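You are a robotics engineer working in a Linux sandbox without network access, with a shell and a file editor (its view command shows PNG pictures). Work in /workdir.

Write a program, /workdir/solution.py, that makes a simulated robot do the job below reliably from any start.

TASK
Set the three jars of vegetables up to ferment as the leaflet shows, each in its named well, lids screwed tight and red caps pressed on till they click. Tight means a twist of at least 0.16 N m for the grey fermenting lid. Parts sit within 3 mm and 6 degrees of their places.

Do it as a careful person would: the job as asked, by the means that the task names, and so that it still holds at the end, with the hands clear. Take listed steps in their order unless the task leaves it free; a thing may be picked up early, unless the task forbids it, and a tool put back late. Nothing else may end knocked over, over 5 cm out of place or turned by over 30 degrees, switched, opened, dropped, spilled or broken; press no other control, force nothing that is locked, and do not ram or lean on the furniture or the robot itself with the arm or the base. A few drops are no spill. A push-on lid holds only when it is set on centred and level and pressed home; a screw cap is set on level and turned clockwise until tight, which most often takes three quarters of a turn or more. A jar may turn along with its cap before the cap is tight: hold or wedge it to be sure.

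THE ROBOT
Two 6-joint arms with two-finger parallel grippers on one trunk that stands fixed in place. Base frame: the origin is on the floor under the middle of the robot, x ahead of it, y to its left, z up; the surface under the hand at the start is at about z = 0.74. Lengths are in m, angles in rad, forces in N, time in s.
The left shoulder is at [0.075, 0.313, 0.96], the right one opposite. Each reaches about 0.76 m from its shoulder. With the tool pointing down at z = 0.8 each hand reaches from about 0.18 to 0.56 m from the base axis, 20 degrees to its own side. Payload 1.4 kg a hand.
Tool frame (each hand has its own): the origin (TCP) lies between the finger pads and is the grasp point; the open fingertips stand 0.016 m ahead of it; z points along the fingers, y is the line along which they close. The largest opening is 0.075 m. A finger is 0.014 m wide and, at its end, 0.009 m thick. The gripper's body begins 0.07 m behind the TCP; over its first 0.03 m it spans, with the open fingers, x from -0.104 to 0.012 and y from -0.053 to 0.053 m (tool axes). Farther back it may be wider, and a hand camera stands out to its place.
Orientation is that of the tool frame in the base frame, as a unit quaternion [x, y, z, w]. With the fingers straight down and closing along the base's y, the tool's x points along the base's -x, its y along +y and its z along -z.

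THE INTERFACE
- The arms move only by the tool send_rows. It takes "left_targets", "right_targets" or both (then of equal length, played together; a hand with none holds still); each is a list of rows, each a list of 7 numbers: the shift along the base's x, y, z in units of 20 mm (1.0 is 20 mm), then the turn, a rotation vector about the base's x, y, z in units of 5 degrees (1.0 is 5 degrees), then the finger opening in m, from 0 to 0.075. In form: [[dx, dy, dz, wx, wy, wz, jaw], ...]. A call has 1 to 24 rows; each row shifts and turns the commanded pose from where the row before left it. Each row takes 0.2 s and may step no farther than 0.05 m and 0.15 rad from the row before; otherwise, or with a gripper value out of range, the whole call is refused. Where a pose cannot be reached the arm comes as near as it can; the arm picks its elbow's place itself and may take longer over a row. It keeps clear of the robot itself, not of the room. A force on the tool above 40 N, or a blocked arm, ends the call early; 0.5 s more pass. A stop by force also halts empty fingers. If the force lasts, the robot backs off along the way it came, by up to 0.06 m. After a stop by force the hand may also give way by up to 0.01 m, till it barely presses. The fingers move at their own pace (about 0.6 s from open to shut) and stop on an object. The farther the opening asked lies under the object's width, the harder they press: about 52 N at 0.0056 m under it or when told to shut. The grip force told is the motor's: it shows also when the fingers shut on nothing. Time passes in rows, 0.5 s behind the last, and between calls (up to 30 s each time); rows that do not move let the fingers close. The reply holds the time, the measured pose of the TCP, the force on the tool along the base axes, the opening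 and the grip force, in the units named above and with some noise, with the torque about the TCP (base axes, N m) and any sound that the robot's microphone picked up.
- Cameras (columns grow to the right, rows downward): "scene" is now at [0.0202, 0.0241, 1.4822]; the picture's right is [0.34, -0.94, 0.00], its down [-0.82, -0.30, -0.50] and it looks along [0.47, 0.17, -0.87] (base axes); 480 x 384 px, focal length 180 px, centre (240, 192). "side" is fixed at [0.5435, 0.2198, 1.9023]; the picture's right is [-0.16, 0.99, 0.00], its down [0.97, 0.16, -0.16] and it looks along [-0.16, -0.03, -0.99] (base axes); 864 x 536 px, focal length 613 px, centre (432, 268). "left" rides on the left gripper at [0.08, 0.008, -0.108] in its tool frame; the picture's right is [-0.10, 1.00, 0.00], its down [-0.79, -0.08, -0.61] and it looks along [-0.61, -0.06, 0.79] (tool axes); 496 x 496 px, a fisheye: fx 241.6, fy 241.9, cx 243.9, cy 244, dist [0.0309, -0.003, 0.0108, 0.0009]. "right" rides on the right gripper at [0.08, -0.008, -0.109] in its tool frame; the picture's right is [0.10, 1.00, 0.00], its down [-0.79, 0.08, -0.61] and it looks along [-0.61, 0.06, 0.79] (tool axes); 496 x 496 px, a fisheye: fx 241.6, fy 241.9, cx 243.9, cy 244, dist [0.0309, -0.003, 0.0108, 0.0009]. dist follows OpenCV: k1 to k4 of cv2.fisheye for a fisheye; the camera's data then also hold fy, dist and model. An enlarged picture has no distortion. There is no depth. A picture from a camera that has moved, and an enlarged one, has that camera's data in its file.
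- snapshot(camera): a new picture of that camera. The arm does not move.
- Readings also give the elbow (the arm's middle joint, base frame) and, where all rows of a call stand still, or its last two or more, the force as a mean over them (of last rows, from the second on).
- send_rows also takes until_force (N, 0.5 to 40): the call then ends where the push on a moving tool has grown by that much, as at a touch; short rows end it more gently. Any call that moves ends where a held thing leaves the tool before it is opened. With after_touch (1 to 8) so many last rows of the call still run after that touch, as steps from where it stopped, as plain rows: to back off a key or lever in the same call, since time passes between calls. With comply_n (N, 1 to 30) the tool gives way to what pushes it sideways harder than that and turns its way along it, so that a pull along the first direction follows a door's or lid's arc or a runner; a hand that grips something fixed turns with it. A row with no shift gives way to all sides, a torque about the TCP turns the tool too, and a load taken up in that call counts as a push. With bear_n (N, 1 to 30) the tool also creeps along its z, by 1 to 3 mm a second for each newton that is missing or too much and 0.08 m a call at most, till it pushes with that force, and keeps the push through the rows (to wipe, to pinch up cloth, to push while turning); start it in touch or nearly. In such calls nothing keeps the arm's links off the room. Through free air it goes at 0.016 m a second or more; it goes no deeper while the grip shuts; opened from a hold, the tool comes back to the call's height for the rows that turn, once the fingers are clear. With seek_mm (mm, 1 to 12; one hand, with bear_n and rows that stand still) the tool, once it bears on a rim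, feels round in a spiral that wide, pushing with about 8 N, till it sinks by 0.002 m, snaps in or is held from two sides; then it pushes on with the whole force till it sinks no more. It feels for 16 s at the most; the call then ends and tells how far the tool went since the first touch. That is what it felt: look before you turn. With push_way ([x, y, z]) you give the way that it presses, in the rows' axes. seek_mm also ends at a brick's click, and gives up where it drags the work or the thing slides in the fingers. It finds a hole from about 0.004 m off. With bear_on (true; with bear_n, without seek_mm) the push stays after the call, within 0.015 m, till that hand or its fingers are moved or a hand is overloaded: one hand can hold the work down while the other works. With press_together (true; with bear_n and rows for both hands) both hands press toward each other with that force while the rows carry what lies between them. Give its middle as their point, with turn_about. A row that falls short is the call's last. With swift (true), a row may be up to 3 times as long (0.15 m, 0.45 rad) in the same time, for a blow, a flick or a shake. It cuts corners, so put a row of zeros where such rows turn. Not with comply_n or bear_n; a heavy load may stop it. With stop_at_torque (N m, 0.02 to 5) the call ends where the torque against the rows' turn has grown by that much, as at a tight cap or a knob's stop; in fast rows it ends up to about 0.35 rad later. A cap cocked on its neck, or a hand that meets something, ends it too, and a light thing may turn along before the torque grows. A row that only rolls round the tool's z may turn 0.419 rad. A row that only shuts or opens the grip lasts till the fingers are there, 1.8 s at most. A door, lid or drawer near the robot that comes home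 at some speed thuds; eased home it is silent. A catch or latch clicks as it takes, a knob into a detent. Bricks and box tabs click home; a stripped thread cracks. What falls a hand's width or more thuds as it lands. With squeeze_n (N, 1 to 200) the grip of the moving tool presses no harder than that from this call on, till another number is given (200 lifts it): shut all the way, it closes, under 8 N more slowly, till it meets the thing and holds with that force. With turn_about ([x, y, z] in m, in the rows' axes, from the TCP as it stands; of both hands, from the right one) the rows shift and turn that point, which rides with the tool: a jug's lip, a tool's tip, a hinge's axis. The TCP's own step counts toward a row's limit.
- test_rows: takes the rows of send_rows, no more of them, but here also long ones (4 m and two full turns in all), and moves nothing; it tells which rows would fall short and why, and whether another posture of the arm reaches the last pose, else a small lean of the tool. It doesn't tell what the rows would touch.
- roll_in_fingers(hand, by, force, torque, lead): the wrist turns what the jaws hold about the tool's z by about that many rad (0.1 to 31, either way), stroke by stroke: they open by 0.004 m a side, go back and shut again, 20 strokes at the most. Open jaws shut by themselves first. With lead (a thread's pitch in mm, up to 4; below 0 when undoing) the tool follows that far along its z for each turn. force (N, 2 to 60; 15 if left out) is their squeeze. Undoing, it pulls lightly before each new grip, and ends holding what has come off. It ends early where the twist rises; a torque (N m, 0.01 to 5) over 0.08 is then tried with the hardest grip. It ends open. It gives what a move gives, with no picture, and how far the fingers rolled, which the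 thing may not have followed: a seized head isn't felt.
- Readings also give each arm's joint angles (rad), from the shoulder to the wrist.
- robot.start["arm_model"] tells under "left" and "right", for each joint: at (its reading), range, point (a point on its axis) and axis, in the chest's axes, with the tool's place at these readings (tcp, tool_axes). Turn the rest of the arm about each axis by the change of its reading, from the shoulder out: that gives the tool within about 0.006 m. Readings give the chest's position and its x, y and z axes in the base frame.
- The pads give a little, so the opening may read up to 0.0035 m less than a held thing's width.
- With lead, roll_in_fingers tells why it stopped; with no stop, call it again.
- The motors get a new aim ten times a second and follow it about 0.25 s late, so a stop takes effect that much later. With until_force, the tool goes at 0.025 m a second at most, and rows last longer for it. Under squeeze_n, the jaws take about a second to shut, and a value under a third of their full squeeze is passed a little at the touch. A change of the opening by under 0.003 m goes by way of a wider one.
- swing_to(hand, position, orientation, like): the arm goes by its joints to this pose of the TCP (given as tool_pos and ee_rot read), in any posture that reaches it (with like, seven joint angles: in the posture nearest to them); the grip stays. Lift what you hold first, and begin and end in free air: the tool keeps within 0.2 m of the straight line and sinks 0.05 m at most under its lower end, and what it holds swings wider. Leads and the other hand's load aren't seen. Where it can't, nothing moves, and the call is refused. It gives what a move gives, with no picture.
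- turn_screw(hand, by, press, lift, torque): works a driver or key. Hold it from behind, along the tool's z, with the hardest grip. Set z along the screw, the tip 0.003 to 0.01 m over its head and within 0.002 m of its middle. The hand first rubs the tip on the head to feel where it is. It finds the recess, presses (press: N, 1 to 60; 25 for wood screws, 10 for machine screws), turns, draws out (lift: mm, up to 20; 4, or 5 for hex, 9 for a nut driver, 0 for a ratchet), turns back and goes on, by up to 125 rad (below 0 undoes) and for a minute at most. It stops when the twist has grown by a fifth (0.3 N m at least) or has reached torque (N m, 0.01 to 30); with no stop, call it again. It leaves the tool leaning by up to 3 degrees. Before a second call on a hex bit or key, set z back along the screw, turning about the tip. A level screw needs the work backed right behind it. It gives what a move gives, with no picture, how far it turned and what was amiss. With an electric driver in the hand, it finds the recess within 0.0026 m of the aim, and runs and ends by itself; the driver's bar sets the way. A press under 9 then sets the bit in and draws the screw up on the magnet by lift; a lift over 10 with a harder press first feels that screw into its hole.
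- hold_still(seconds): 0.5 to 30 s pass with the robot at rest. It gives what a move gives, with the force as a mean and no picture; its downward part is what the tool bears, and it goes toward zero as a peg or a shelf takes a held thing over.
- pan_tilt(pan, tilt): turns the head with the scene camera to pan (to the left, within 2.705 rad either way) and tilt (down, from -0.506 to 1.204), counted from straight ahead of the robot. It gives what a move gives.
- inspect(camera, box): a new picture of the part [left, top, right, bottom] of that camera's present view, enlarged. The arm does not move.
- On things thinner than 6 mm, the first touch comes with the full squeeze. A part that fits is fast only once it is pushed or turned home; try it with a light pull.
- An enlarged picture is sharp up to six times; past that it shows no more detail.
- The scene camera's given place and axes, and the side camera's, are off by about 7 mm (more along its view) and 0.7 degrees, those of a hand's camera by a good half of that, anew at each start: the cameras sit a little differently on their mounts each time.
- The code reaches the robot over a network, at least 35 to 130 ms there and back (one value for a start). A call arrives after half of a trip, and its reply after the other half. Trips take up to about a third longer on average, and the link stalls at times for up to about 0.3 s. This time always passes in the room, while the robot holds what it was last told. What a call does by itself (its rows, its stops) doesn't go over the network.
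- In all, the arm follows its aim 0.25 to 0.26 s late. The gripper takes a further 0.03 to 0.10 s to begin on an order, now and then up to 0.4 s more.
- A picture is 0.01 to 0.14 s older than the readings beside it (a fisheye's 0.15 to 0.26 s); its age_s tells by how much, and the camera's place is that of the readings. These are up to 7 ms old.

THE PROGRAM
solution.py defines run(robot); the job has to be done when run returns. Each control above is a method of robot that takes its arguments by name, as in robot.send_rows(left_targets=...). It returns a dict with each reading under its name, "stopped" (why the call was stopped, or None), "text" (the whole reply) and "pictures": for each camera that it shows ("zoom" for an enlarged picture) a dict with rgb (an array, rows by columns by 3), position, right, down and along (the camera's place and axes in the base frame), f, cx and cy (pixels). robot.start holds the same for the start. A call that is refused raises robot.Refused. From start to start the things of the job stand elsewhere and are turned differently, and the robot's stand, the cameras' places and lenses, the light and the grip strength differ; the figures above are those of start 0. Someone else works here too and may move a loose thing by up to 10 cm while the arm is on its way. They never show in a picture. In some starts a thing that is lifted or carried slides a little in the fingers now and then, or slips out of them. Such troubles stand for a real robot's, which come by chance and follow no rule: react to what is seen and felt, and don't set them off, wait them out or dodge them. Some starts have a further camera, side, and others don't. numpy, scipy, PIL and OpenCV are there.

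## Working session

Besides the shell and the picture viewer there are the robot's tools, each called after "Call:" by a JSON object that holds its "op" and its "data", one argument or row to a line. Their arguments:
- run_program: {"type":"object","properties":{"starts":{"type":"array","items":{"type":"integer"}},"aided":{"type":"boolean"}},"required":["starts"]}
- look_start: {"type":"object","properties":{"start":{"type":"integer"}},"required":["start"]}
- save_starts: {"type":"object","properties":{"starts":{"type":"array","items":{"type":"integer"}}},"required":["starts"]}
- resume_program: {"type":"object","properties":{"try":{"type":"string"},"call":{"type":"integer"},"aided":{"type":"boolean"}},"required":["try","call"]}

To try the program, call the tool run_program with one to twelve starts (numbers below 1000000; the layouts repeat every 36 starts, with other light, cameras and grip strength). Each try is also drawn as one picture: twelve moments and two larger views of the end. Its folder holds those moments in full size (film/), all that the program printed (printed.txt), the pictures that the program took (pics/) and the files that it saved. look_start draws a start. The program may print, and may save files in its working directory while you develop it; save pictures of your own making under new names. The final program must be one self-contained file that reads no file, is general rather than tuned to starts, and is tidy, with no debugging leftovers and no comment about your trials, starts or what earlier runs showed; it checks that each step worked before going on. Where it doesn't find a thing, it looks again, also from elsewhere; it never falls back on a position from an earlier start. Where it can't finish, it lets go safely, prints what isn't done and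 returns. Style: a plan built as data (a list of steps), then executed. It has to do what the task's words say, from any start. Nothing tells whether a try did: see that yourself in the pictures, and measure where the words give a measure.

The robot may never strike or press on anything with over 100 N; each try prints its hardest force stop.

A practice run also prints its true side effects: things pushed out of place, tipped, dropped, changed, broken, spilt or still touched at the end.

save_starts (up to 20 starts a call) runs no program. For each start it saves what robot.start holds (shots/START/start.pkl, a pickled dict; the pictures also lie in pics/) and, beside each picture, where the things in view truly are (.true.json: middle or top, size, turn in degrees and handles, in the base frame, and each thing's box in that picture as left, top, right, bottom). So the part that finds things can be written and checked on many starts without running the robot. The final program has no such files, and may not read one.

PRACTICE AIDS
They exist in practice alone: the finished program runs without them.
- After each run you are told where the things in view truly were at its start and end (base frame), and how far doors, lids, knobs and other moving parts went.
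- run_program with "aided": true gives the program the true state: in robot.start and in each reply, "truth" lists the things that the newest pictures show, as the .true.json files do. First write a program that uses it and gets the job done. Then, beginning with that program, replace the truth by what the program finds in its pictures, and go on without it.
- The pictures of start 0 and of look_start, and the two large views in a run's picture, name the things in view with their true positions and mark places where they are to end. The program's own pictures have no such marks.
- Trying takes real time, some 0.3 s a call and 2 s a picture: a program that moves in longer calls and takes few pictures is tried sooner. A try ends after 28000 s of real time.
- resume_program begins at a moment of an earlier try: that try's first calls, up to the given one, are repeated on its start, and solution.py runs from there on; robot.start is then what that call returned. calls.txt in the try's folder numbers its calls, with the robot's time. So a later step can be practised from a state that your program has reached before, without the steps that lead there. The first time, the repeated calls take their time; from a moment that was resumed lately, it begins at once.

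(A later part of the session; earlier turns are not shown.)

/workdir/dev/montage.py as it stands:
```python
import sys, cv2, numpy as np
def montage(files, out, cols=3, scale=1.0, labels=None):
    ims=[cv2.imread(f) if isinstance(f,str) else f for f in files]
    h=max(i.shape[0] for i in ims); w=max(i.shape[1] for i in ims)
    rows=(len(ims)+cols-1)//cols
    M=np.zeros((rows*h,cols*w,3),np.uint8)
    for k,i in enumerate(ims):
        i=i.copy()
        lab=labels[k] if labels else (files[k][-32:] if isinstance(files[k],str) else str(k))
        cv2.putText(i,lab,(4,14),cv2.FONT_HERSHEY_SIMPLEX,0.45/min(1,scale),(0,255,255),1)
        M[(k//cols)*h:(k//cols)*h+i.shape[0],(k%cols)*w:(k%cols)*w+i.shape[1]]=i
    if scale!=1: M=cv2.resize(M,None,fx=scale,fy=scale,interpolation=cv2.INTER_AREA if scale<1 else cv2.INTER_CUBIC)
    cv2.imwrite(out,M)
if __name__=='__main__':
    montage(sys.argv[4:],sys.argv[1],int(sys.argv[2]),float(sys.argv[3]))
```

```bash
cd /workdir/dev; cat src/50_arm.py src/60_planner.py
```

```text
# ---------------------------------------------------------------------------- moving

WIDE_OPEN = 0.075
GRASP_POINT = np.array([0.0, 0.0, 0.011])


class Arm(ArmModel):
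    """Drives one arm, leading each joint by as much as friction and weight hold it back."""

    FRICTION = np.array([0.07, 0.15, 0.08, 0.45, 0.45, 0.45]) * DEG
    STIFFNESS = np.array([300.0, 290.0, 290.0, 12.0, 12.0, 8.0])
    SAG_CHANGE = np.array([0.15, 0.3, 0.3, 0.4, 0.3, 0.2]) * DEG
    JITTER = 0.8 * MM

    def __init__(self, robot, belief, side):
        super().__init__(belief, side, robot.start)
        self.robot, self.reply = robot, robot.start
        self.aim = self.read_tool(robot.start)
        self.sag, self.sag_cov = np.zeros(6), np.diag(self.SAG_CHANGE ** 2)
        self.jaw, self.held = WIDE_OPEN, None
        self.aim_lost = self.parked = self.clicked = False

    def send(self, aims):
        """Sends the commanded pose through these poses."""
        for first in range(0, len(aims), 24):
            poses = np.concatenate([[self.aim], aims[first:first + 24]])
            turns = rotvec_of(poses[1:, :3, :3] @ np.swapaxes(poses[:-1, :3, :3], 1, 2))
            rows = np.c_[np.diff(poses[:, :3, 3], axis=0) / 0.02, turns / (5 * DEG), np.full(len(turns), self.jaw)]
            self.reply = self.robot.send_rows(**{self.side + "_targets": rows.round(7).tolist()})
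            self.aim, self.opening = poses[-1], self.reply[self.side + "_grip_width"]
            self.follow(self.read_tool(self.reply))
            self.clicked |= "click" in self.reply["text"].lower()
            if self.reply["stopped"]:
                self.aim, self.aim_lost = chain(self.side, self.joints + self.sag)[2], True
                raise Trouble(f"the {self.side} arm was stopped: {self.reply['stopped']}")

    def grip(self, jaw):
        self.jaw = float(jaw)
        self.send([self.aim])
        self.sag_cov += np.diag(self.SAG_CHANGE ** 2) / 2

    def slopes(self, joints, point):
        """How a point of the tool moves, and the tool turns, with each joint: (..., joint, 6)."""
        points, axes, tool = chain(self.side, joints)
        return np.concatenate([np.cross(axes, (tool @ [*point, 1])[..., None, :3] - points), axes], -1)

    def paced(self, corners, pace):
        """Joints row by row along these corners, starting and ending gently."""
        corners = np.array([self.joints, *corners])
        fine = np.concatenate([np.linspace(a, b, 12, endpoint=False) for a, b in zip(corners, corners[1:])] + [corners[-1:]])
        shifts = norm(np.diff(chain(self.side, fine)[2][:, :3, 3], axis=0), axis=1)
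        rows = np.r_[0, np.cumsum(np.maximum(shifts / pace, abs(np.diff(fine, axis=0)).sum(1) / min(5 * pace, 0.13)))]
        count = int(np.ceil(rows[-1] + 1.5))
        weights = np.minimum(np.minimum(0.45 * np.arange(1, count + 1), 0.25 * np.arange(count, 0, -1) ** 1.3), 1.0)
        while weights.sum() < rows[-1]:
            weights = np.insert(weights, len(weights) // 2, 1.0)
        marks = np.cumsum(weights) / weights.sum() * rows[-1]
        return np.stack([np.interp(marks, rows, column) for column in fine.T], 1)

    def drive(self, path, free=True, press=0.0):
        """Plays joints row by row, pressing straight down with this force (one, or one for each row).

        In free air, what is left over corrects the later commands.
        """
        start, resting, sense, commands = self.joints, self.joints, np.zeros(6), []
        for joints in path:
            ahead = joints - resting
            moves = (abs(ahead) > 0.25 * self.FRICTION) | (ahead * sense > 1e-5)
            sense, resting = np.where(moves, np.sign(ahead), sense), np.where(moves, joints, resting)
            commands.append(resting + self.sag + self.FRICTION * sense)
        true = np.array(path) + self.bent(np.array(path))
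        commands = np.array(commands) - np.reshape(press, (-1, 1)) * self.slopes(true, GRASP_POINT)[..., 2] / self.STIFFNESS
        aimed = solve_joints(self.side, self.aim)
        ramp = np.linspace(aimed, commands[0], int(abs(commands[0] - aimed).sum() / 0.14) + 2)[1:]
        self.parked = False
        self.send(chain(self.side, np.r_[ramp, commands[1:], commands[-1:]])[2])
        if free and self.aim_lost:
            self.aim, self.aim_lost = chain(self.side, self.joints + self.sag + self.FRICTION * sense)[2], False
        elif free:
            self.learn_sag(resting - self.joints, sense != 0, norm(resting - start))

    def learn_sag(self, miss, moved, way):
        jitter = np.linalg.pinv(self.slopes(self.joints, np.zeros(3)).T)[:, :3] * self.JITTER
        noise = jitter @ jitter.T + np.diag((0.4 * self.FRICTION + ~moved) ** 2)
        self.sag_cov += np.diag(self.SAG_CHANGE ** 2) * min(0.03 + way, 1.0)
        gain = self.sag_cov @ np.linalg.inv(self.sag_cov + noise)
        self.sag += gain @ miss.clip(-0.02, 0.02)
        self.sag_cov -= gain @ self.sag_cov

    def travel(self, corners, pace=0.04):
        self.drive(self.paced(corners, pace))

    def line_to(self, tool):
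        """Joints along the straight way to a true tool pose."""
        here = self.frame
        shares = np.linspace(0, 1, 5)[1:, None]
        axes = turn(shares * rotvec_of(tool[:3, :3] @ here[:3, :3].T)) @ here[:3, :3]
        corners = self.joints_for(pose(here[:3, 3] + shares * (tool - here)[:3, 3], axes))
        if joint_room(corners).min() < -0.08:
            raise Trouble(f"the {self.side} arm does not reach")
        return corners

    def glide(self, tool, pace=0.012, free=True):
        """Moves straight to a true tool pose."""
        self.drive(self.paced(self.line_to(tool), pace), free)

    def shift(self, way, point, free=True):
        """Shifts a point of the tool a little with the stiff joints alone; the wrist stays put."""
        slopes = self.slopes(self.joints + self.bent(self.joints), point)[:3, :3]
        step = np.linalg.solve(slopes @ slopes.T + 0.015 ** 2 * np.eye(3), slopes @ way)
        shares = np.linspace(0, 1, int(norm(way) / 0.004) + 2)[1:, None]
        self.drive(self.joints + shares * np.r_[step, 0, 0, 0], free)

    def settle(self, tool, point, within):
        """Corrects until a point of the tool is where this pose would have it; gives what is left."""
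        if norm(rotvec_of(tool[:3, :3] @ self.frame[:3, :3].T)) > 1.2 * DEG:
            self.glide(tool)
        for _ in range(3):
            miss = carry(tool - self.frame, point)
            if norm(miss * [1, 1, 0.6]) < within:
                break
            self.shift(miss, point)
        return norm(carry(tool - self.frame, point))

    def bear(self, force, joints):
        """Presses straight down from these joints, at which the hand just touches."""
        self.drive([joints] * 3, False, np.linspace(force / 2, force, 3))

    def rest(self):
        """Takes the strain off a hand whose load touches something."""
        for _ in range(3):
            self.drive([self.joints], False)
            if norm(self.felt()[0]) < 6:
                break

    def felt(self):
        """The force on the tool and the torque about its grasp point."""
        force = np.array(self.reply[self.side + "_wrist_force"])
        return force, self.reply[self.side + "_torque"] - np.cross(self.frame[:3, :3] @ GRASP_POINT, force)

    def doubt(self, joints, thing):
        """How far off the tool may be at these joints, against a thing."""
        return np.sqrt(np.trace(self.belief.spread(relative(self.locate(joints), thing.locate())[1][:3])))


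# ---------------------------------------------------------------------------- planning

# Balls (x, y, z, radius) in mm that fill out a finger, and the rest of the hand with its camera.
FINGER_BALLS = ((3, 3.5, 12.5, 3.5), (-3, 3.5, 12.5, 3.5), (2.5, 4, 3, 4), (-6, 4, 3, 4), (-14, 4, 3, 4), (2, 4.5, -9, 4.5),
                (-11, 4.5, -9, 4.5), (-24, 4.5, -9, 4.5), (0, 7, -22, 7), (-19, 7, -22, 7), (-39, 6, -22, 6), (-3, 10, -36, 10),
                (-25, 10, -36, 10), (-47, 9, -36, 9), (-68, 7, -36, 7), (-7, 15, -52, 15), (-35, 15, -52, 15),
                (-64, 14, -54, 14), (-93, 12, -56, 12))
HAND_BALLS = (*((x, y, -74, 18) for x in (-88, -60, -32, -5) for y in (-38, -13, 13, 38)), (-44, 0, -110, 31), (-44, 0, -140, 31),
              (-44, 0, -175, 36), (5, 0, -122, 14), (30, 0, -122, 12), (55, 0, -122, 12), (83, 0, -123, 18))


@dataclass(frozen=True)
class Part:
    """How one kind of part is held and where it goes; heights are in the frame of what it goes onto."""
    onto: str
    width: float       # between the fingers
    grasp: float       # height of the grasp point on the part
    mouth: float       # where its foot first meets what it goes onto
    release: float     # where its foot is when it is let go
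    seat: float        # where its foot ends up
    leeway: float      # how freely the hand may lean while it fits the part
    press: float       # force that seats it; none if it is let go just over its place
    wider: float       # how far the fingers open to let it go
    play: tuple        # how closely it then sits: across and up in mm, tilt in degrees

    @property
    def opening(self):
        return min(self.width + 0.02, WIDE_OPEN)


PARTS = {
    "jar": Part("well", 0.0573, 0.074, 0.0177, 0.0, 0.0, 40 * DEG, 4.0, 0.015, (1.2, 0.3, 0.2)),
    "weight": Part("jar", 0.0137, 0.025, 0.105, 0.076, 0.072, 20 * DEG, 0.0, 0.005, (1.0, 2.0, 1.0)),
    "lid": Part("jar", 0.0594, 0.009, 0.105, 0.095, 0.092, 15 * DEG, 8.0, 0.015, (0.4, 1.0, 0.4)),
    "airlock": Part("lid", 0.0338, 0.054, 0.028, 0.013, 0.010, 18 * DEG, 15.0, 0.015, (0.5, 2.0, 1.5)),
    "float": Part("airlock", 0.021, 0.026, 0.068, 0.051, 0.023, 40 * DEG, 0.0, 0.008, (1.2, 2.0, 2.0)),
    "cap": Part("airlock", 0.0408, 0.0085, 0.068, 0.064, 0.060, 20 * DEG, 8.0, 0.015, (0.5, 2.0, 1.0)),
}
THREAD_PITCH = 0.003
TIGHT_TWIST = 0.3      # as read, with the wrist's own friction in it
TILTS = np.arange(-60, 81, 5) * DEG
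BEST_TILT = 14 * DEG


def held_at(kind, heading, tilt):
    """The tool's pose in the frame of a part that it holds."""
    return pose([0, 0, PARTS[kind].grasp], pointing(heading, tilt)) @ pose(-GRASP_POINT)


def tilt_and_heading(tool):
    """What pointing() would need to give these tool axes."""
    return np.arctan2(-tool[2, 0], -tool[2, 2]), np.arctan2(-tool[0, 1], tool[1, 1])


def hover_height(thing):
    """How far over its grasp the open hand is clear of a thing."""
    return max(thing.shape.height - PARTS[thing.kind].grasp, 0.016) + 0.024


@dataclass
class Move:
    """One carrying of a part: by which arm, held how, and to which spot of the table, if not home."""
    cost: float
    arm: Arm
    thing: Thing
    grasp: np.ndarray
    spot: np.ndarray = None


class Planner:
    """Chooses grasps and ways that reach and keep clear of all that is known."""

    FAR = 0.06

    def __init__(self, sight):
        self.sight = sight

    def obstacles(self, *but):
        return [(thing.shape, frame) for thing, frame in self.sight.placed()
                if thing not in but and thing.kind != "well" and not thing.in_hand()]

    def gaps(self, arm, joints, opening, obstacles, load=None):
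        """The least room round hand, arm and load at each of these joints."""
        links, tool = arm.links_at(joints)
        fingers, hand = np.array(FINGER_BALLS), np.array(HAND_BALLS) * MM
        load = np.zeros((0, 3)) if load is None else load
        centres = np.r_[on_finger(fingers[:, :3], opening, 1), on_finger(fingers[:, :3], opening, -1), hand[:, :3], load]
        motor = links[:, 4] + 0.06 * chain(arm.side, joints)[1][:, 4]
        forearm = np.linspace(links[:, 3], links[:, 2], 7, axis=1)
        centres = np.concatenate([carry(tool, centres), motor[:, None], forearm], 1)
        radii = np.r_[np.tile(fingers[:, 3] * MM, 2), hand[:, 3], np.zeros(len(load)), np.full(8, 0.037)]
        at_tips = np.r_[np.tile(fingers[:, 2] > 0, 2), np.zeros(len(radii) - 2 * len(fingers))]
        far_edge = self.sight.table[np.argsort(self.sight.table[:, 0])[2:]]
        wall = np.interp(centres[..., 1], *far_edge[np.argsort(far_edge[:, 1])].T[::-1]) + 0.01 - centres[..., 0]
        room = (np.minimum(centres[..., 2] - TABLE_Z + 0.008 * at_tips, wall) - radii).clip(None, self.FAR)
        for shape, frame in obstacles:
            hull = carry(frame, hull_of(shape))
            low, high = hull.min(0) - self.FAR, hull.max(0) + self.FAR
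            near = (centres[..., 2] < high[2]) & (abs(centres[..., 0] - (low[0] + high[0]) / 2) < (high[0] - low[0]) / 2) \
                & (abs(centres[..., 1] - (low[1] + high[1]) / 2) < (high[1] - low[1]) / 2)
            distance = shape_distance(shape, carry(inverse(frame), centres[near])) - radii[np.nonzero(near)[1]]
            room[near] = np.minimum(room[near], distance)
        return room.min(1)

    def costs(self, arm, tools, heights, opening, obstacles):
        """What it costs to have the tool at these poses and these heights over them; inf where it can't."""
        joints = arm.joints_for(raised(tools[..., None, :, :], heights))
        room = joint_room(joints).min(-1)
        cost = 6 * (0.15 - room).clip(0) + 0.12 * abs(joints[..., 0, 4:]).sum(-1)
        cost[room < 0] = np.inf
        able = np.isfinite(cost)
        if able.any():
            gap = self.gaps(arm, joints[able].reshape(-1, 6), opening, obstacles).reshape(-1, len(heights)).min(1)
            cost[able] += np.where(gap > 1.5 * MM, 1.5 * (1 - gap / 0.012).clip(0) ** 2, np.inf)
        return cost

    def headings(self, arm, frame):
        """Headings round a part, in its frame, from which the fingers close level."""
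        if lean(frame) > 1:
            return np.arctan2(frame[2, 1], frame[2, 0]) + np.array([0, np.pi])
        away = frame[:3, :3].T @ (frame[:3, 3] - ARM_FOOT[arm.side])
        return np.arctan2(away[1], away[0]) + np.radians([0, 7, -7, *range(15, 136, 15), *range(-15, -136, -15)])

    def grasps(self, arm, thing, frame, tilts=TILTS):
        """For each tilt, the cost and the grasp that are best to take a thing from this pose or leave it there."""
        grasps = held_at(thing.kind, self.headings(arm, frame)[None], tilts[:, None])
        heights = np.linspace(0, hover_height(thing), 3)
        cost = self.costs(arm, frame @ grasps, heights, PARTS[thing.kind].opening, self.obstacles(thing))
        best = np.arange(len(tilts)), cost.argmin(1)
        return cost[best] + ((tilts - BEST_TILT) / (70 * DEG)) ** 2, grasps[best]

    def fittings(self, arm, thing, base, tilts=TILTS):
        """For each tilt, the cost and the grasp that are best to fit a part onto its base."""
        part = PARTS[thing.kind]
        grasps = held_at(thing.kind, self.headings(arm, base.frame)[None], tilts[:, None])
        low = max(part.release, part.mouth - part.grasp + 0.014)
        heights = np.array([low, (low + part.mouth) / 2 + 0.012, part.mouth + 0.025])
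        cost = self.costs(arm, base.frame @ grasps, heights, min(part.width + 0.012, WIDE_OPEN), self.obstacles(thing))
        best = np.arange(len(tilts)), cost.argmin(1)
        return cost[best] + ((tilts - BEST_TILT) / part.leeway) ** 2, grasps[best]

    def stroke(self, arm, lid):
        """The tilt, and the first and last heading, of the widest clockwise turn of the hand on a lid."""
        away = lid.frame[:3, 3] - ARM_FOOT[arm.side]
        headings = np.arctan2(away[1], away[0]) + span(100 * DEG, 10 * DEG)
        tilts = np.radians([14, 20, 8, 26, 32])
        tools = pose(lid.frame[:3, 3]) @ held_at("lid", headings[None], tilts[:, None])
        able = self.costs(arm, tools, np.array([-0.004, 0.003]), WIDE_OPEN, self.obstacles(lid)) < 1.2
        middle = len(headings) // 2
        before, after = able[:, middle:].cumprod(1).sum(1), able[:, middle::-1].cumprod(1).sum(1)
        best = (before + after - 0.3 * abs(tilts - BEST_TILT) / DEG).argmax()
        if before[best] + after[best] < 6:
            raise Trouble("there is no room to turn the lid")
        return tilts[best], headings[middle + before[best] - 1], headings[middle - after[best] + 1]

    def free_spots(self, thing, taker, giver):
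        """Free spots of the table, those first that both arms reach most easily."""
        spots = self.sight.table_points(0.015, 0.05)
        room = np.min([shape_distance(shape, carry(inverse(frame), spots + 0.01 * UP))
                       for shape, frame in self.obstacles(thing)], 0) - thing.shape.bodies[-1][0] * MM
        reach = [norm((spots - ARM_FOOT[arm.side])[:, :2], axis=1) for arm in (taker, giver)]
        cost = 25 * (0.07 - room).clip(0) + 6 * (abs(reach[0] - 0.41) - 0.07).clip(0) + 3 * (reach[1] - 0.5).clip(0)
        chosen = []
        for index in np.argsort(cost):
            if room[index] > 0.022 and len(chosen) < 8 and all(norm(spots[index] - spot) > 0.05 for spot in chosen):
                chosen.append(spots[index])
        return chosen

    def best_move(self, things, base):
        """The easiest next move toward having one of these like things on the base."""
        arms = list(self.sight.arms.values())
        fits = {arm: self.fittings(arm, things[0], base)[0] for arm in arms}
        taker = min(arms, key=lambda arm: fits[arm].min())
        moves, picks = [], {}
        for thing, arm in itertools.product(things, arms):
            cost, grasps = picks[thing, arm] = self.grasps(arm, thing, thing.frame)
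            best = (cost + fits[arm]).argmin()
            moves.append(Move(cost[best] + fits[arm][best], arm, thing, grasps[best]))
        detour = 1.0 + 0.6 * (things[0].kind == "airlock")
        for (thing, arm), (cost, grasps) in sorted(picks.items(), key=lambda pick: pick[1][0].min()):
            if cost.min() + detour + fits[taker].min() < min(move.cost for move in moves):
                for spot in self.free_spots(thing, taker, arm):
                    onward = (self.grasps(taker, thing, pose(spot))[0] + fits[taker]).min()
                    there = cost + self.grasps(arm, thing, pose(spot))[0]
                    moves.append(Move(there.min() + detour + onward, arm, thing, grasps[there.argmin()], spot))
        return min(moves, key=lambda move: move.cost)

    def route(self, arm, goal):
        """Corners of a way to these joints that keeps clear, rising and drawing in as needed."""
        obstacles, load = self.obstacles(), None
        if arm.held:
            load = carry(inverse(arm.frame) @ arm.held.frame, hull_of(arm.held.shape))
        ends = np.array([arm.joints, goal])
        end_gaps = self.gaps(arm, ends, arm.opening, obstacles, load)
        end_tools = arm.links_at(ends)[1]
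        wanted = 0.022 + (0.0 if arm.side in self.sight.aimed else 0.03)

        def lack(start, end):
            joints = np.linspace(start, end, int(abs(end - start).max() / 0.035) + 3)
            tools = arm.links_at(joints)[1]
            gone = norm(tools[:, None, :3, 3] - end_tools[:, :3, 3], axis=2)
            need = np.minimum((end_gaps - 0.002 + 0.2 * gone).min(1), wanted)
            spill = 0.0
            if arm.held and arm.held.kind == "jar":
                spill = 0.1 * (lean(tools @ inverse(arm.frame) @ arm.held.frame).max() - 0.2)
            return max((need - self.gaps(arm, joints, arm.opening, obstacles, load)).max(), spill, 0.0)

        def lifts(end, tool):
            inward = unit((ARM_FOOT[arm.side] - tool[:3, 3]) * [1, 1, 0])
            steps = grid([0.03, 0.06, 0.1, 0.14, 0.19], [0, 0.05, 0.1, 0.17]) @ np.array([UP, inward])
            joints = arm.joints_for(pose(steps) @ tool)
            able = joint_room(joints) > 0.02
            return [(0.0, 0.0, end)] + [(lack(end, lift), norm(step), lift) for lift, step in zip(joints[able], steps[able])]

        pairs = itertools.product(*(lifts(end, tool) for end, tool in zip(ends, end_tools)))
        best = np.inf, None
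        for up, down in sorted(pairs, key=lambda pair: 50 * max(pair[0][0], pair[1][0]) + pair[0][1] + pair[1][1]):
            if max(up[0], down[0]) < best[0]:
                best = min(best, (max(up[0], down[0], lack(up[2], down[2])), [up[2], down[2], goal]), key=lambda way: way[0])
            if best[0] < 0.001:
                break
        if best[0] > 0.016:
            raise Trouble(f"the {arm.side} arm finds no clear way")
        return best[1]
```

```bash
cd /workdir/dev; cat src/70_job.py; cat harness.py lib.py ed.py
```

```text
# ---------------------------------------------------------------------------- the job

class Moved(Trouble):
    """Something is not where it was; the step is planned anew."""


def fills_grip(arm, thing):
    return abs(arm.opening - PARTS[thing.kind].width + 0.001) < 0.004


def is_tight(twists):
    return sum(twist > TIGHT_TWIST for twist in twists) >= 2 or max(twists, default=0) > 1.6 * TIGHT_TWIST


def seat_on(thing, base):
    """Where a thing's foot is in the frame of its base."""
    return (inverse(base.frame) @ thing.frame)[:3, 3]


class Worker:
    """Carries out the steps of the plan, checking each by sight and by feel."""

    def __init__(self, robot):
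        self.robot, belief = robot, Belief()
        self.arms = {side: Arm(robot, belief, side) for side in ARM_FOOT}
        self.sight = Sight(robot, belief, self.arms)
        self.planner = Planner(self.sight)
        self.stacks = {name: {} for name in VEGETABLES}

    # ---- getting about

    @staticmethod
    def park_joints(arm):
        way = np.sign(ARM_FOOT[arm.side][1])
        return solve_joints(arm.side, pose([0.1, 0.62 * way, 1.02], pointing(1.45 * way, 0.25)))

    def park(self, arm):
        if not arm.parked:
            goal = self.park_joints(arm)
            arm.travel([goal] if self.sight.table is None else self.planner.route(arm, goal))
            arm.parked = True

    def survey(self):
        for arm in self.arms.values():
            self.park(arm)
        if self.sight.table is None:
            self.robot.pan_tilt(pan=0.25, tilt=0.9)
            self.robot.hold_still(seconds=0.5)
        self.sight.survey()

    def go_over(self, arm, aim, thing=None):
        """Takes a hand to the pose aim(), pausing higher up for a look while its place is vague."""
        for other in self.arms.values():
            if other is not arm:
                self.park(other)
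        for height in (0.1, 0.05):
            if thing and arm.doubt(arm.joints_for(aim()), thing) > 0.006:
                inward = unit((ARM_FOOT[arm.side] - aim()[:3, 3]) * [1, 1, 0])
                stops = arm.joints_for(pose(height * UP + np.arange(0, 0.2, 0.02)[:, None] * inward) @ aim())
                stops = stops[joint_room(stops) > 0.05]
                if len(stops):
                    arm.travel(self.planner.route(arm, stops[0]))
                    self.sight.glance(arm.side)
        arm.travel(self.planner.route(arm, arm.joints_for(aim())))

    def check_round(self, arm, thing, context=()):
        """Makes sure from where the hand hovers that a thing is there, and measures it closely."""
        before = thing.middle
        look, verdicts = self.sight.glance(arm.side)
        closely = self.sight.peer(arm.side, [thing] + ([arm.held] if arm.held else []), context)
        if not closely[thing] and not (verdicts.get(thing) and closely[thing] is None):
            if thing.parent is None:
                thing.known = False
                self.sight.search([look], [thing.kind], before)
            raise Moved(f"the {thing.kind} is not where it was")
        return norm(thing.middle - before)

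    # ---- taking and leaving

    def pick(self, move):
        arm, thing, part = move.arm, move.thing, PARTS[move.thing.kind]

        def grasp(height=0.0):
            return raised(thing.frame @ move.grasp, height)

        arm.jaw = WIDE_OPEN if arm.side not in self.sight.aimed else part.opening
        self.go_over(arm, lambda: grasp(hover_height(thing)), thing)
        if arm.jaw != part.opening:
            arm.grip(part.opening)
        if self.check_round(arm, thing) > 0.012:
            raise Moved(f"the {thing.kind} has shifted")
        arm.settle(grasp(hover_height(thing)), GRASP_POINT, 3 * MM)
        arm.glide(grasp(0.002))
        if self.sight.peer(arm.side, [thing])[thing] is False:
            raise Moved(f"the {thing.kind} is not between the fingers")
        arm.settle(grasp(), GRASP_POINT, 1.3 * MM)
        self.take_up(arm, thing)
        arm.glide(raised(arm.frame, 0.025))

    @staticmethod
    def take_up(arm, thing):
        """Shuts the fingers on a thing, which squares it up between the pads."""
        arm.grip(0.0)
        if not fills_grip(arm, thing):
            raise Trouble(f"the fingers shut to {arm.opening:.4f} m on the {thing.kind}")
        seat = inverse(arm.frame) @ thing.frame
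        axis = seat[:3, 2]
        square = turn(np.cross(axis, unit(axis * [1, 0, 1]))) @ seat[:3, :3]
        point = carry(seat, PARTS[thing.kind].grasp * UP) * [1, 0, 1]
        seat = pose(point, square) @ pose(-PARTS[thing.kind].grasp * UP)
        thing.put(arm, seat, np.array([1.2 * MM, 0.4 * MM, 1.2 * MM, 0.6 * DEG, 2 * DEG, 0.6 * DEG]),
                  np.array([5 * MM, 0.3 * MM, 5 * MM, 0.5 * DEG, 8 * DEG, 0.5 * DEG]), point)
        arm.held = thing

    def holding_for(self, arm, base, grasp):
        """A function that gives the tool pose which has the held part's foot so high on base()."""
        def tool(height):
            seat = inverse(arm.frame) @ arm.held.frame
            mismatch = (grasp @ seat)[:2, :2]
            twirl = np.arctan2(mismatch[1, 0] - mismatch[0, 1], np.trace(mismatch))
            return base() @ pose(height * UP) @ spin(twirl) @ inverse(seat)
        return tool

    @staticmethod
    def foot_of(arm):
        return (inverse(arm.frame) @ arm.held.frame)[:3, 3]

    @staticmethod
    def tilt_of(arm):
        axis = (inverse(arm.frame) @ arm.held.frame)[:3, 2]
        return np.array([np.arctan2(-axis[0], -axis[2])])

    def let_go(self, arm, wider):
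        thing, arm.held = arm.held, None
        arm.grip(min(PARTS[thing.kind].width + wider, WIDE_OPEN))

    def set_on_table(self, arm, spot):
        thing = arm.held
        grasp = self.planner.grasps(arm, thing, pose(spot), self.tilt_of(arm))[1][0]
        tool = self.holding_for(arm, lambda: pose(spot), grasp)
        self.go_over(arm, lambda: tool(0.02))
        self.sight.glance(arm.side)
        self.sight.peer(arm.side, [thing])
        arm.glide(tool(0.004))
        arm.settle(tool(0.004), self.foot_of(arm), 3 * MM)
        arm.shift(-(thing.frame[2, 3] - TABLE_Z + 0.0015) * UP, self.foot_of(arm), free=False)
        self.sight.lay(thing, pose([*thing.frame[:2, 3], TABLE_Z]), 2)
        self.let_go(arm, 0.02)
        arm.glide(raised(arm.frame, hover_height(thing)))
        if not self.sight.peer(arm.side, [thing])[thing]:
            thing.known = False
            raise Moved(f"the {thing.kind} does not stand where it was set")

    # ---- fitting

    def lower_in(self, arm, base, tool):
        """Lines the held part up over the mouth of its base and lowers it in, anew if it catches on the rim."""
        thing, part = arm.held, PARTS[arm.held.kind]
        over, inside = part.mouth + 0.004, max(part.mouth - 0.006, part.release)
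        for _ in range(6):
            arm.glide(tool(over))
            for _ in range(3):
                before = tool(over)
                self.sight.peer(arm.side, [base, thing])
                arm.settle(tool(over), self.foot_of(arm), 1.2 * MM)
                if norm(carry(tool(over) - before, self.foot_of(arm))) < 1.5 * MM:
                    break
            arm.shift(carry(tool(inside) - arm.frame, self.foot_of(arm)), self.foot_of(arm), free=False)
            if seat_on(thing, base)[2] < inside + 0.003:
                return arm.glide(tool(part.release), 0.006, free=False)
        raise Trouble(f"the {thing.kind} does not go onto the {base.kind}")

    def screw_down(self, arm, jar):
        """Turns the lid stroke by stroke until it is tight, pressing the jar into its well so that it stays."""
        tilt, first, last = self.planner.stroke(arm, arm.held)
        turned, twists = 0.0, []
        while True:
            arm.rest()
            start, axis = arm.frame, pose(arm.held.frame[:3, 3])
            room = (tilt_and_heading(start)[1] - last + 0.5) % (2 * np.pi) - 0.5
            angle = 0.0
            while room - angle > 0.1 and not is_tight(twists):
                late = turned > 5 or max(twists, default=0) > TIGHT_TWIST / 2
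                angles = np.linspace(angle, min(room, angle + (0.45 if late else 0.9)), 6 if late else 10)
                tools = raised(axis @ spin(-angles) @ inverse(axis) @ start, -THREAD_PITCH * angles / (2 * np.pi))
                arm.drive(arm.joints_for(tools), False, 30.0 if late else 14.0)
                twists.append(arm.felt()[1][2])
                turned, angle = turned + angles[-1] - angle, angles[-1]
            if angle:
                arm.bear(0.0, arm.joints_for(tools[-1]))
            if is_tight(twists):
                return
            if turned > 6 * np.pi:
                raise Trouble("the lid does not get tight")
            self.regrip(arm, jar, held_at("lid", first, tilt))

    def regrip(self, arm, jar, grasp):
        """Lets the lid go, turns the open hand back round it and takes it again."""
        lid = arm.held
        axis = pose(lid.frame[:3, 3])
        self.leave_on(lid, jar, seat_on(lid, jar)[2])
        self.let_go(arm, WIDE_OPEN)
        start = inverse(axis) @ arm.frame
        (tilt, heading), (new_tilt, new_heading) = (tilt_and_heading(frame) for frame in (start, grasp))
        headings = heading + np.linspace(0, (new_heading - heading) % (2 * np.pi), 12)
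        arm.travel(arm.joints_for(axis @ held_at("lid", headings, np.linspace(tilt, new_tilt, 12))))
        self.sight.peer(arm.side, [lid])
        arm.settle(pose(lid.frame[:3, 3]) @ grasp, GRASP_POINT, 1.3 * MM)
        self.take_up(arm, lid)

    def leave_on(self, thing, base, height):
        """Takes a part to rest on its base, which may have shifted under it."""
        if base.kind == "jar":
            self.sight.belief.loosen(base.part, spreads(1.2, 0, 0))
        play = PARTS[thing.kind].play
        thing.put(base, pose(height * UP), spreads(*play), spreads(2, 4, 3))

    def press_home(self, arm, base):
        """Presses a cap on, harder and harder, until it clicks."""
        for force in (8.0, 14.0, 20.0, 26.0, 32.0):
            if not arm.clicked:
                arm.bear(force, arm.joints)
        arm.rest()
        if not arm.clicked:
            raise Trouble("the cap does not click")

    def fit(self, arm, base):
        thing, part = arm.held, PARTS[arm.held.kind]
        grasp = self.planner.fittings(arm, thing, base, self.tilt_of(arm))[1][0]
        tool = self.holding_for(arm, lambda: base.frame, grasp)
        self.go_over(arm, lambda: tool(part.mouth + 0.025), base)
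        self.check_round(arm, base)
        arm.clicked = False
        self.lower_in(arm, base, tool)
        if thing.kind == "lid":
            arm.bear(part.press, arm.joints)
            self.screw_down(arm, base)
        elif thing.kind == "cap":
            self.press_home(arm, base)
        elif part.press:
            for force in (part.press / 2, part.press):
                arm.bear(force, arm.joints)
            arm.rest()
        else:
            arm.settle(tool(part.release), self.foot_of(arm), 0.8 * MM)
        self.leave_on(thing, base, part.seat)
        self.let_go(arm, part.wider)
        arm.glide(raised(arm.frame, hover_height(thing) + 0.01))
        self.sight.peer(arm.side, [thing], [base])

    # ---- going through the plan

    def advance(self, step):
        """Makes the next move toward a step: to its end, or to a spot of the table on the way."""
        stack, onto = self.stacks[step.vegetable], PARTS[step.kind].onto
        base = self.sight.one("well", step.vegetable) if onto == "well" else stack[onto]
        arm = next((arm for arm in self.arms.values() if arm.held), None)
        if arm is None:
            loose = [thing for thing in self.sight.all(step.kind)
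                     if thing.known and thing.parent is None and thing.colour in (step.kind, step.vegetable)]
            if not loose:
                raise Trouble(f"no {step.kind} is to be seen")
            move = self.planner.best_move(loose, base)
            if not np.isfinite(move.cost):
                raise Trouble(f"no {step.kind} is within reach")
            arm = move.arm
            self.pick(move)
            if move.spot is not None:
                return self.set_on_table(arm, move.spot)
        thing = arm.held
        self.fit(arm, base)
        stack[step.kind] = thing

    def recover(self):
        """Takes the hands out of the work and looks everything over."""
        for arm in self.arms.values():
            if arm.held:
                arm.grip(0.0)
                if not fills_grip(arm, arm.held):
                    arm.held.known, arm.held.parent, arm.held = False, None, None
            if not arm.held and arm.opening < 0.02:
                arm.grip(0.02)
            if not arm.parked:
                arm.glide(raised(arm.frame, 0.03))
        self.survey()

    def carry_out(self, step):
        for _ in range(8):
            try:
                self.advance(step)
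            except Moved as news:
                print(f"{step}: {news}")
            except Trouble as trouble:
                print(f"{step}: {trouble}")
                self.recover()
            if step.kind in self.stacks[step.vegetable]:
                return
        raise Trouble("it failed again and again")


@dataclass(frozen=True)
class Step:
    kind: str
    vegetable: str

    def __str__(self):
        return f"{self.kind} for the {self.vegetable}"


def make_plan():
    """The leaflet's steps in its order, each for the three jars."""
    return [Step(kind, vegetable) for kind in PARTS for vegetable in VEGETABLES]
"""dev wrapper: logging, overlays, checkpoints"""
import sys,time,traceback,io
from lib import *
LOG=open('log.txt','w',buffering=1)
def log(*a): print(*a,file=LOG)
def f1(v,k=1e3): return '['+' '.join('%.1f'%(x*k) for x in np.ravel(v))+']'
class Counter:
    def __init__(s,robot,n=0): s.robot=robot;s.start=robot.start;s.Refused=robot.Refused;s.n=n;s.truth={};s.last=None
    def __getattr__(s,n):
        if n.startswith('__'): raise AttributeError(n)
        def f(**k):
            r=getattr(s.robot,n)(**k);s.n+=1;s.last=r
            if r.get('truth') and r.get('pictures'): s.truth=r['truth']
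            t=r.get('text','')
            for line in t.split('\n'):
                if any(w in line.lower() for w in('sound','click','thud','crack','heard','stopped','short','reach','left the')): log('   TEXT',s.n,line[:300])
            return r
        return f
class Pick(pickle.Pickler):
    def persistent_id(s,o): return 'robot' if isinstance(o,Counter) else None
    def reducer_override(s,o):
        if isinstance(o,View): return (object.__new__,(View,),{k:v for k,v in o.__dict__.items() if k in('focal','centre','fisheye','told','size')})
        return NotImplemented
def dump(o,f): Pick(open(f,'wb')).dump(o)
def undump(f,robot):
    u=pickle.Unpickler(open(f,'rb'));u.persistent_load=lambda i:robot;return u.load()
def overlay(S,look,scale=1,only=None):
    im=canvas(look.view,scale,.8);m=cv2.resize(look.view.open,None,fx=scale,fy=scale)<128;im[m]=im[m]*.75;P=S.placed()
    for t,F in P:
        if (only and t not in only) or t.kind in('rack','leaflet') and only: continue
        r=S.visible_outline(look,t.shape,F,[e for e in P if e[0] is not t])[0]
        if len(r): dots(im,look.view.project(look.local(carry(F,r[::2,:3]))),scale,r=.6)
    return im
def wrap(cls,name):
    def deco(f):
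        old=getattr(cls,name);setattr(cls,name,lambda s,*a,**k:f(old,s,*a,**k))
    return deco
os.makedirs('ov',exist_ok=True)
NOTE=[]
@wrap(Sight,'absorb')
def _(old,s,look,seen,slopes,fit,*a):
    NOTE.append(fit);return old(s,look,seen,slopes,fit,*a)
def true_of(s,t):
    c=[x for x in (s.robot.truth or []) if x['name'].split()[-1]==t.kind and norm(np.array(x['centre'])-t.middle)<.03]
    return min(c,key=lambda x:norm(np.array(x['centre'])-t.middle)) if c else None
@wrap(Sight,'observe')
def _(old,s,look,things):
    out=[];m=s.measure
    def meas(look,t,placed):
        NOTE.clear();v=m(look,t,placed)
        if v is not None:
            e=f'{t.kind[:3]}:'+('MISS' if not v else '%.2f'%NOTE[-1].share)
            if v and (len(things)<5 or norm(NOTE[-1].twist[:3])>.003): e+=f1(t.frame[:3,:3]@NOTE[-1].twist[:3])
            out.append(e)
        return v
    s.measure=meas
    try: v=old(s,look,things)
    finally: del s.measure
    tr=''
    if len(things)<5:
        for t in things:
            x=true_of(s,t)
            if x: tr+=f" {t.kind[:3]}{'*' if t.in_hand() else ''}-true{f1(t.middle-x['centre'])} lean {lean(t.frame)/DEG:.1f}/{x['tilt']}"
    log(f'  look {s.robot.n}',' '.join(out),tr)
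    cv2.imwrite(f'ov/{s.robot.n:04d}.jpg',overlay(s,look,1,things if len(things)<5 else None));return v
@wrap(Arm,'drive')
def _(old,s,path,free=True,press=0.):
    try: old(s,path,free,press)
    finally:
        T=chain(s.side,np.array([path[-1],s.joints]))[2];r=s.reply;h=''
        if s.held and not free:
            x=tru_(s.robot,s.held);h=f' foot {s.held.frame[2,3]*1e3:.1f} true {x}'
            if s.held.kind=='lid': h+=' jar %s'%(tru_(s.robot,s.held,'jar',.08),)
        log(f"  drv {s.robot.n} {s.side[0]} n{len(path)} at{f1(s.frame[:3,3])} miss{f1((T[1]-T[0])[:3,3])} F{f1(r[s.side+'_wrist_force'],1)} Tz {s.felt()[1][2]:.2f} w {s.opening*1e3:.1f}",'' if free else f'p{np.max(press):.0f}',h)
def tru_(robot,thing,kind=None,d=.03):
    c=[x for x in (robot.last or {}).get('truth') or [] if x['name'].split()[-1]==(kind or thing.kind) and norm(np.array(x['centre'])-thing.middle)<d]
    c.sort(key=lambda x:norm(np.array(x['centre'])-thing.middle))
    return c and ' '.join('%.0f'%v for v in (*np.array(c[0]['centre'])*1e3,c[0]['yaw'],c[0]['tilt']))
@wrap(Arm,'grip')
def _(old,s,*a,**k):
    p=s.frame;r=old(s,*a,**k);log(f"  grip {s.robot.n} {a} -> {s.opening*1e3:.1f} f {s.reply[s.side+'_finger_force']} moved{f1((s.frame-p)[:3,3])}");return r
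@wrap(Worker,'pick')
def _(old,s,m):
    z=m.grasp[:3,2];log(f'PICK {m.thing.kind} {m.arm.side} at{f1(m.thing.middle)} cost {m.cost:.2f} tilt {np.arccos(-z[2])/DEG:.0f} spot {m.spot}');return old(s,m)
@wrap(Worker,'carry_out')
def _(old,s,step):
    if step.kind in s.stacks[step.vegetable]: return
    return old(s,step)
@wrap(Worker,'advance')
def _(old,s,step):
    dump(s,f'ck_{s.robot.n:04d}.pkl');log(f'STEP {step} call {s.robot.n} cpu {time.process_time():.0f} wall {time.time()-T0:.0f}')
    try: return old(s,step)
    except Trouble as e:
        log('TROUBLE',repr(e),'at',[f.name for f in traceback.extract_tb(e.__traceback__) if '/src/' in f.filename])
        if STOP and not isinstance(e,Moved): raise KeyboardInterrupt
        raise
STOP=[]
T0=time.time()
def start(robot,ck=None):
    if ck is None: return Worker(Counter(robot))
    return undump(ck,Counter(robot,int(ck[-8:-4])))
DATA=open('data.pkl','wb')
@wrap(Arm,'send')
def _(old,s,aims,**k):
    q0=s.joints.copy();a0=s.aim.copy();r=old(s,aims,**k);p=s.reply
    pickle.dump(dict(n=s.robot.n,side=s.side,q0=q0,a0=solve_joints(s.side,a0),cmd=solve_joints(s.side,np.array(aims)),q=s.joints.copy(),k=k,F=p[s.side+'_wrist_force'],T=p[s.side+'_torque'],t=p['clock'],held=s.held and s.held.kind,stop=r,ja=p.get(s.side+'_joint angles')),DATA);DATA.flush();return r
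def height_on(thing,base): return (inverse(base.frame)@thing.frame)[2,3]
def tru(W,thing):
    c=[x for x in W.robot.last.get('truth',[]) if x['name'].split()[-1]==thing.kind and norm(np.array(x['centre'])-thing.middle)<.03]
    c.sort(key=lambda x:norm(np.array(x['centre'])-thing.middle))
    return c and (c[0]['centre'],c[0]['yaw'],c[0]['tilt'])
"""dev: load the sources into one namespace"""
import glob,os,json,pickle
os.environ.setdefault('OMP_NUM_THREADS','1')
for _f in sorted(glob.glob('/workdir/dev/src/*.py')): exec(compile(open(_f).read(),_f,'exec'))
np.set_printoptions(precision=4,suppress=True,linewidth=170)
from montage import montage
def load(f):
    d=json.load(open(f[:-4]+'.json'));d['rgb']=cv2.imread(f)[:,:,::-1].copy();return d
def probe(run):
    log=[l for l in pickle.load(open(run+'/log.pkl','rb')) if l[0]=='pic'];fs=sorted(glob.glob(run+'/pics/*.png'))[4:]
    return [dict(cam=l[1],box=l[2],tag=l[3],pic=load(f),r=l[5],truth=l[6],f=f) for l,f in zip(log,fs)]
def tool_of(r,h): return pose(r[h+'_tool_pos'],Rotation.from_quat(r[h+'_ee_rot']).as_matrix())
def canvas(v,scale=1,gamma=1): return cv2.resize((255*(v.image[:,:,::-1]/255)**gamma).astype(np.uint8),None,fx=scale,fy=scale,interpolation=cv2.INTER_CUBIC)
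def dots(im,px,scale=1,col=(0,255,0),r=.8):
    for x,y in (px+.5)*scale-.5:
        if abs(x)<5000 and abs(y)<5000: cv2.circle(im,(int(x*16),int(y*16)),int(16*r),col,-1,cv2.LINE_AA,4)
    return im
import glob
def sub(f,a,b,n=1):
    f=glob.glob('/workdir/dev/src/'+f+'*')[0];s=open(f).read();assert s.count(a)>=1,('missing',f,a);assert n==0 or s.count(a)==n,('count',s.count(a),a);open(f,'w').write(s.replace(a,b))
def cut(f,a,b,new):
    """replace from the start of a up to the start of b"""
    f=glob.glob('/workdir/dev/src/'+f+'*')[0];s=open(f).read();assert s.count(a)==1,('count',s.count(a),a);i=s.index(a);j=s.index(b,i+1) if b else len(s);open(f,'w').write(s[:i]+new+s[j:])
```

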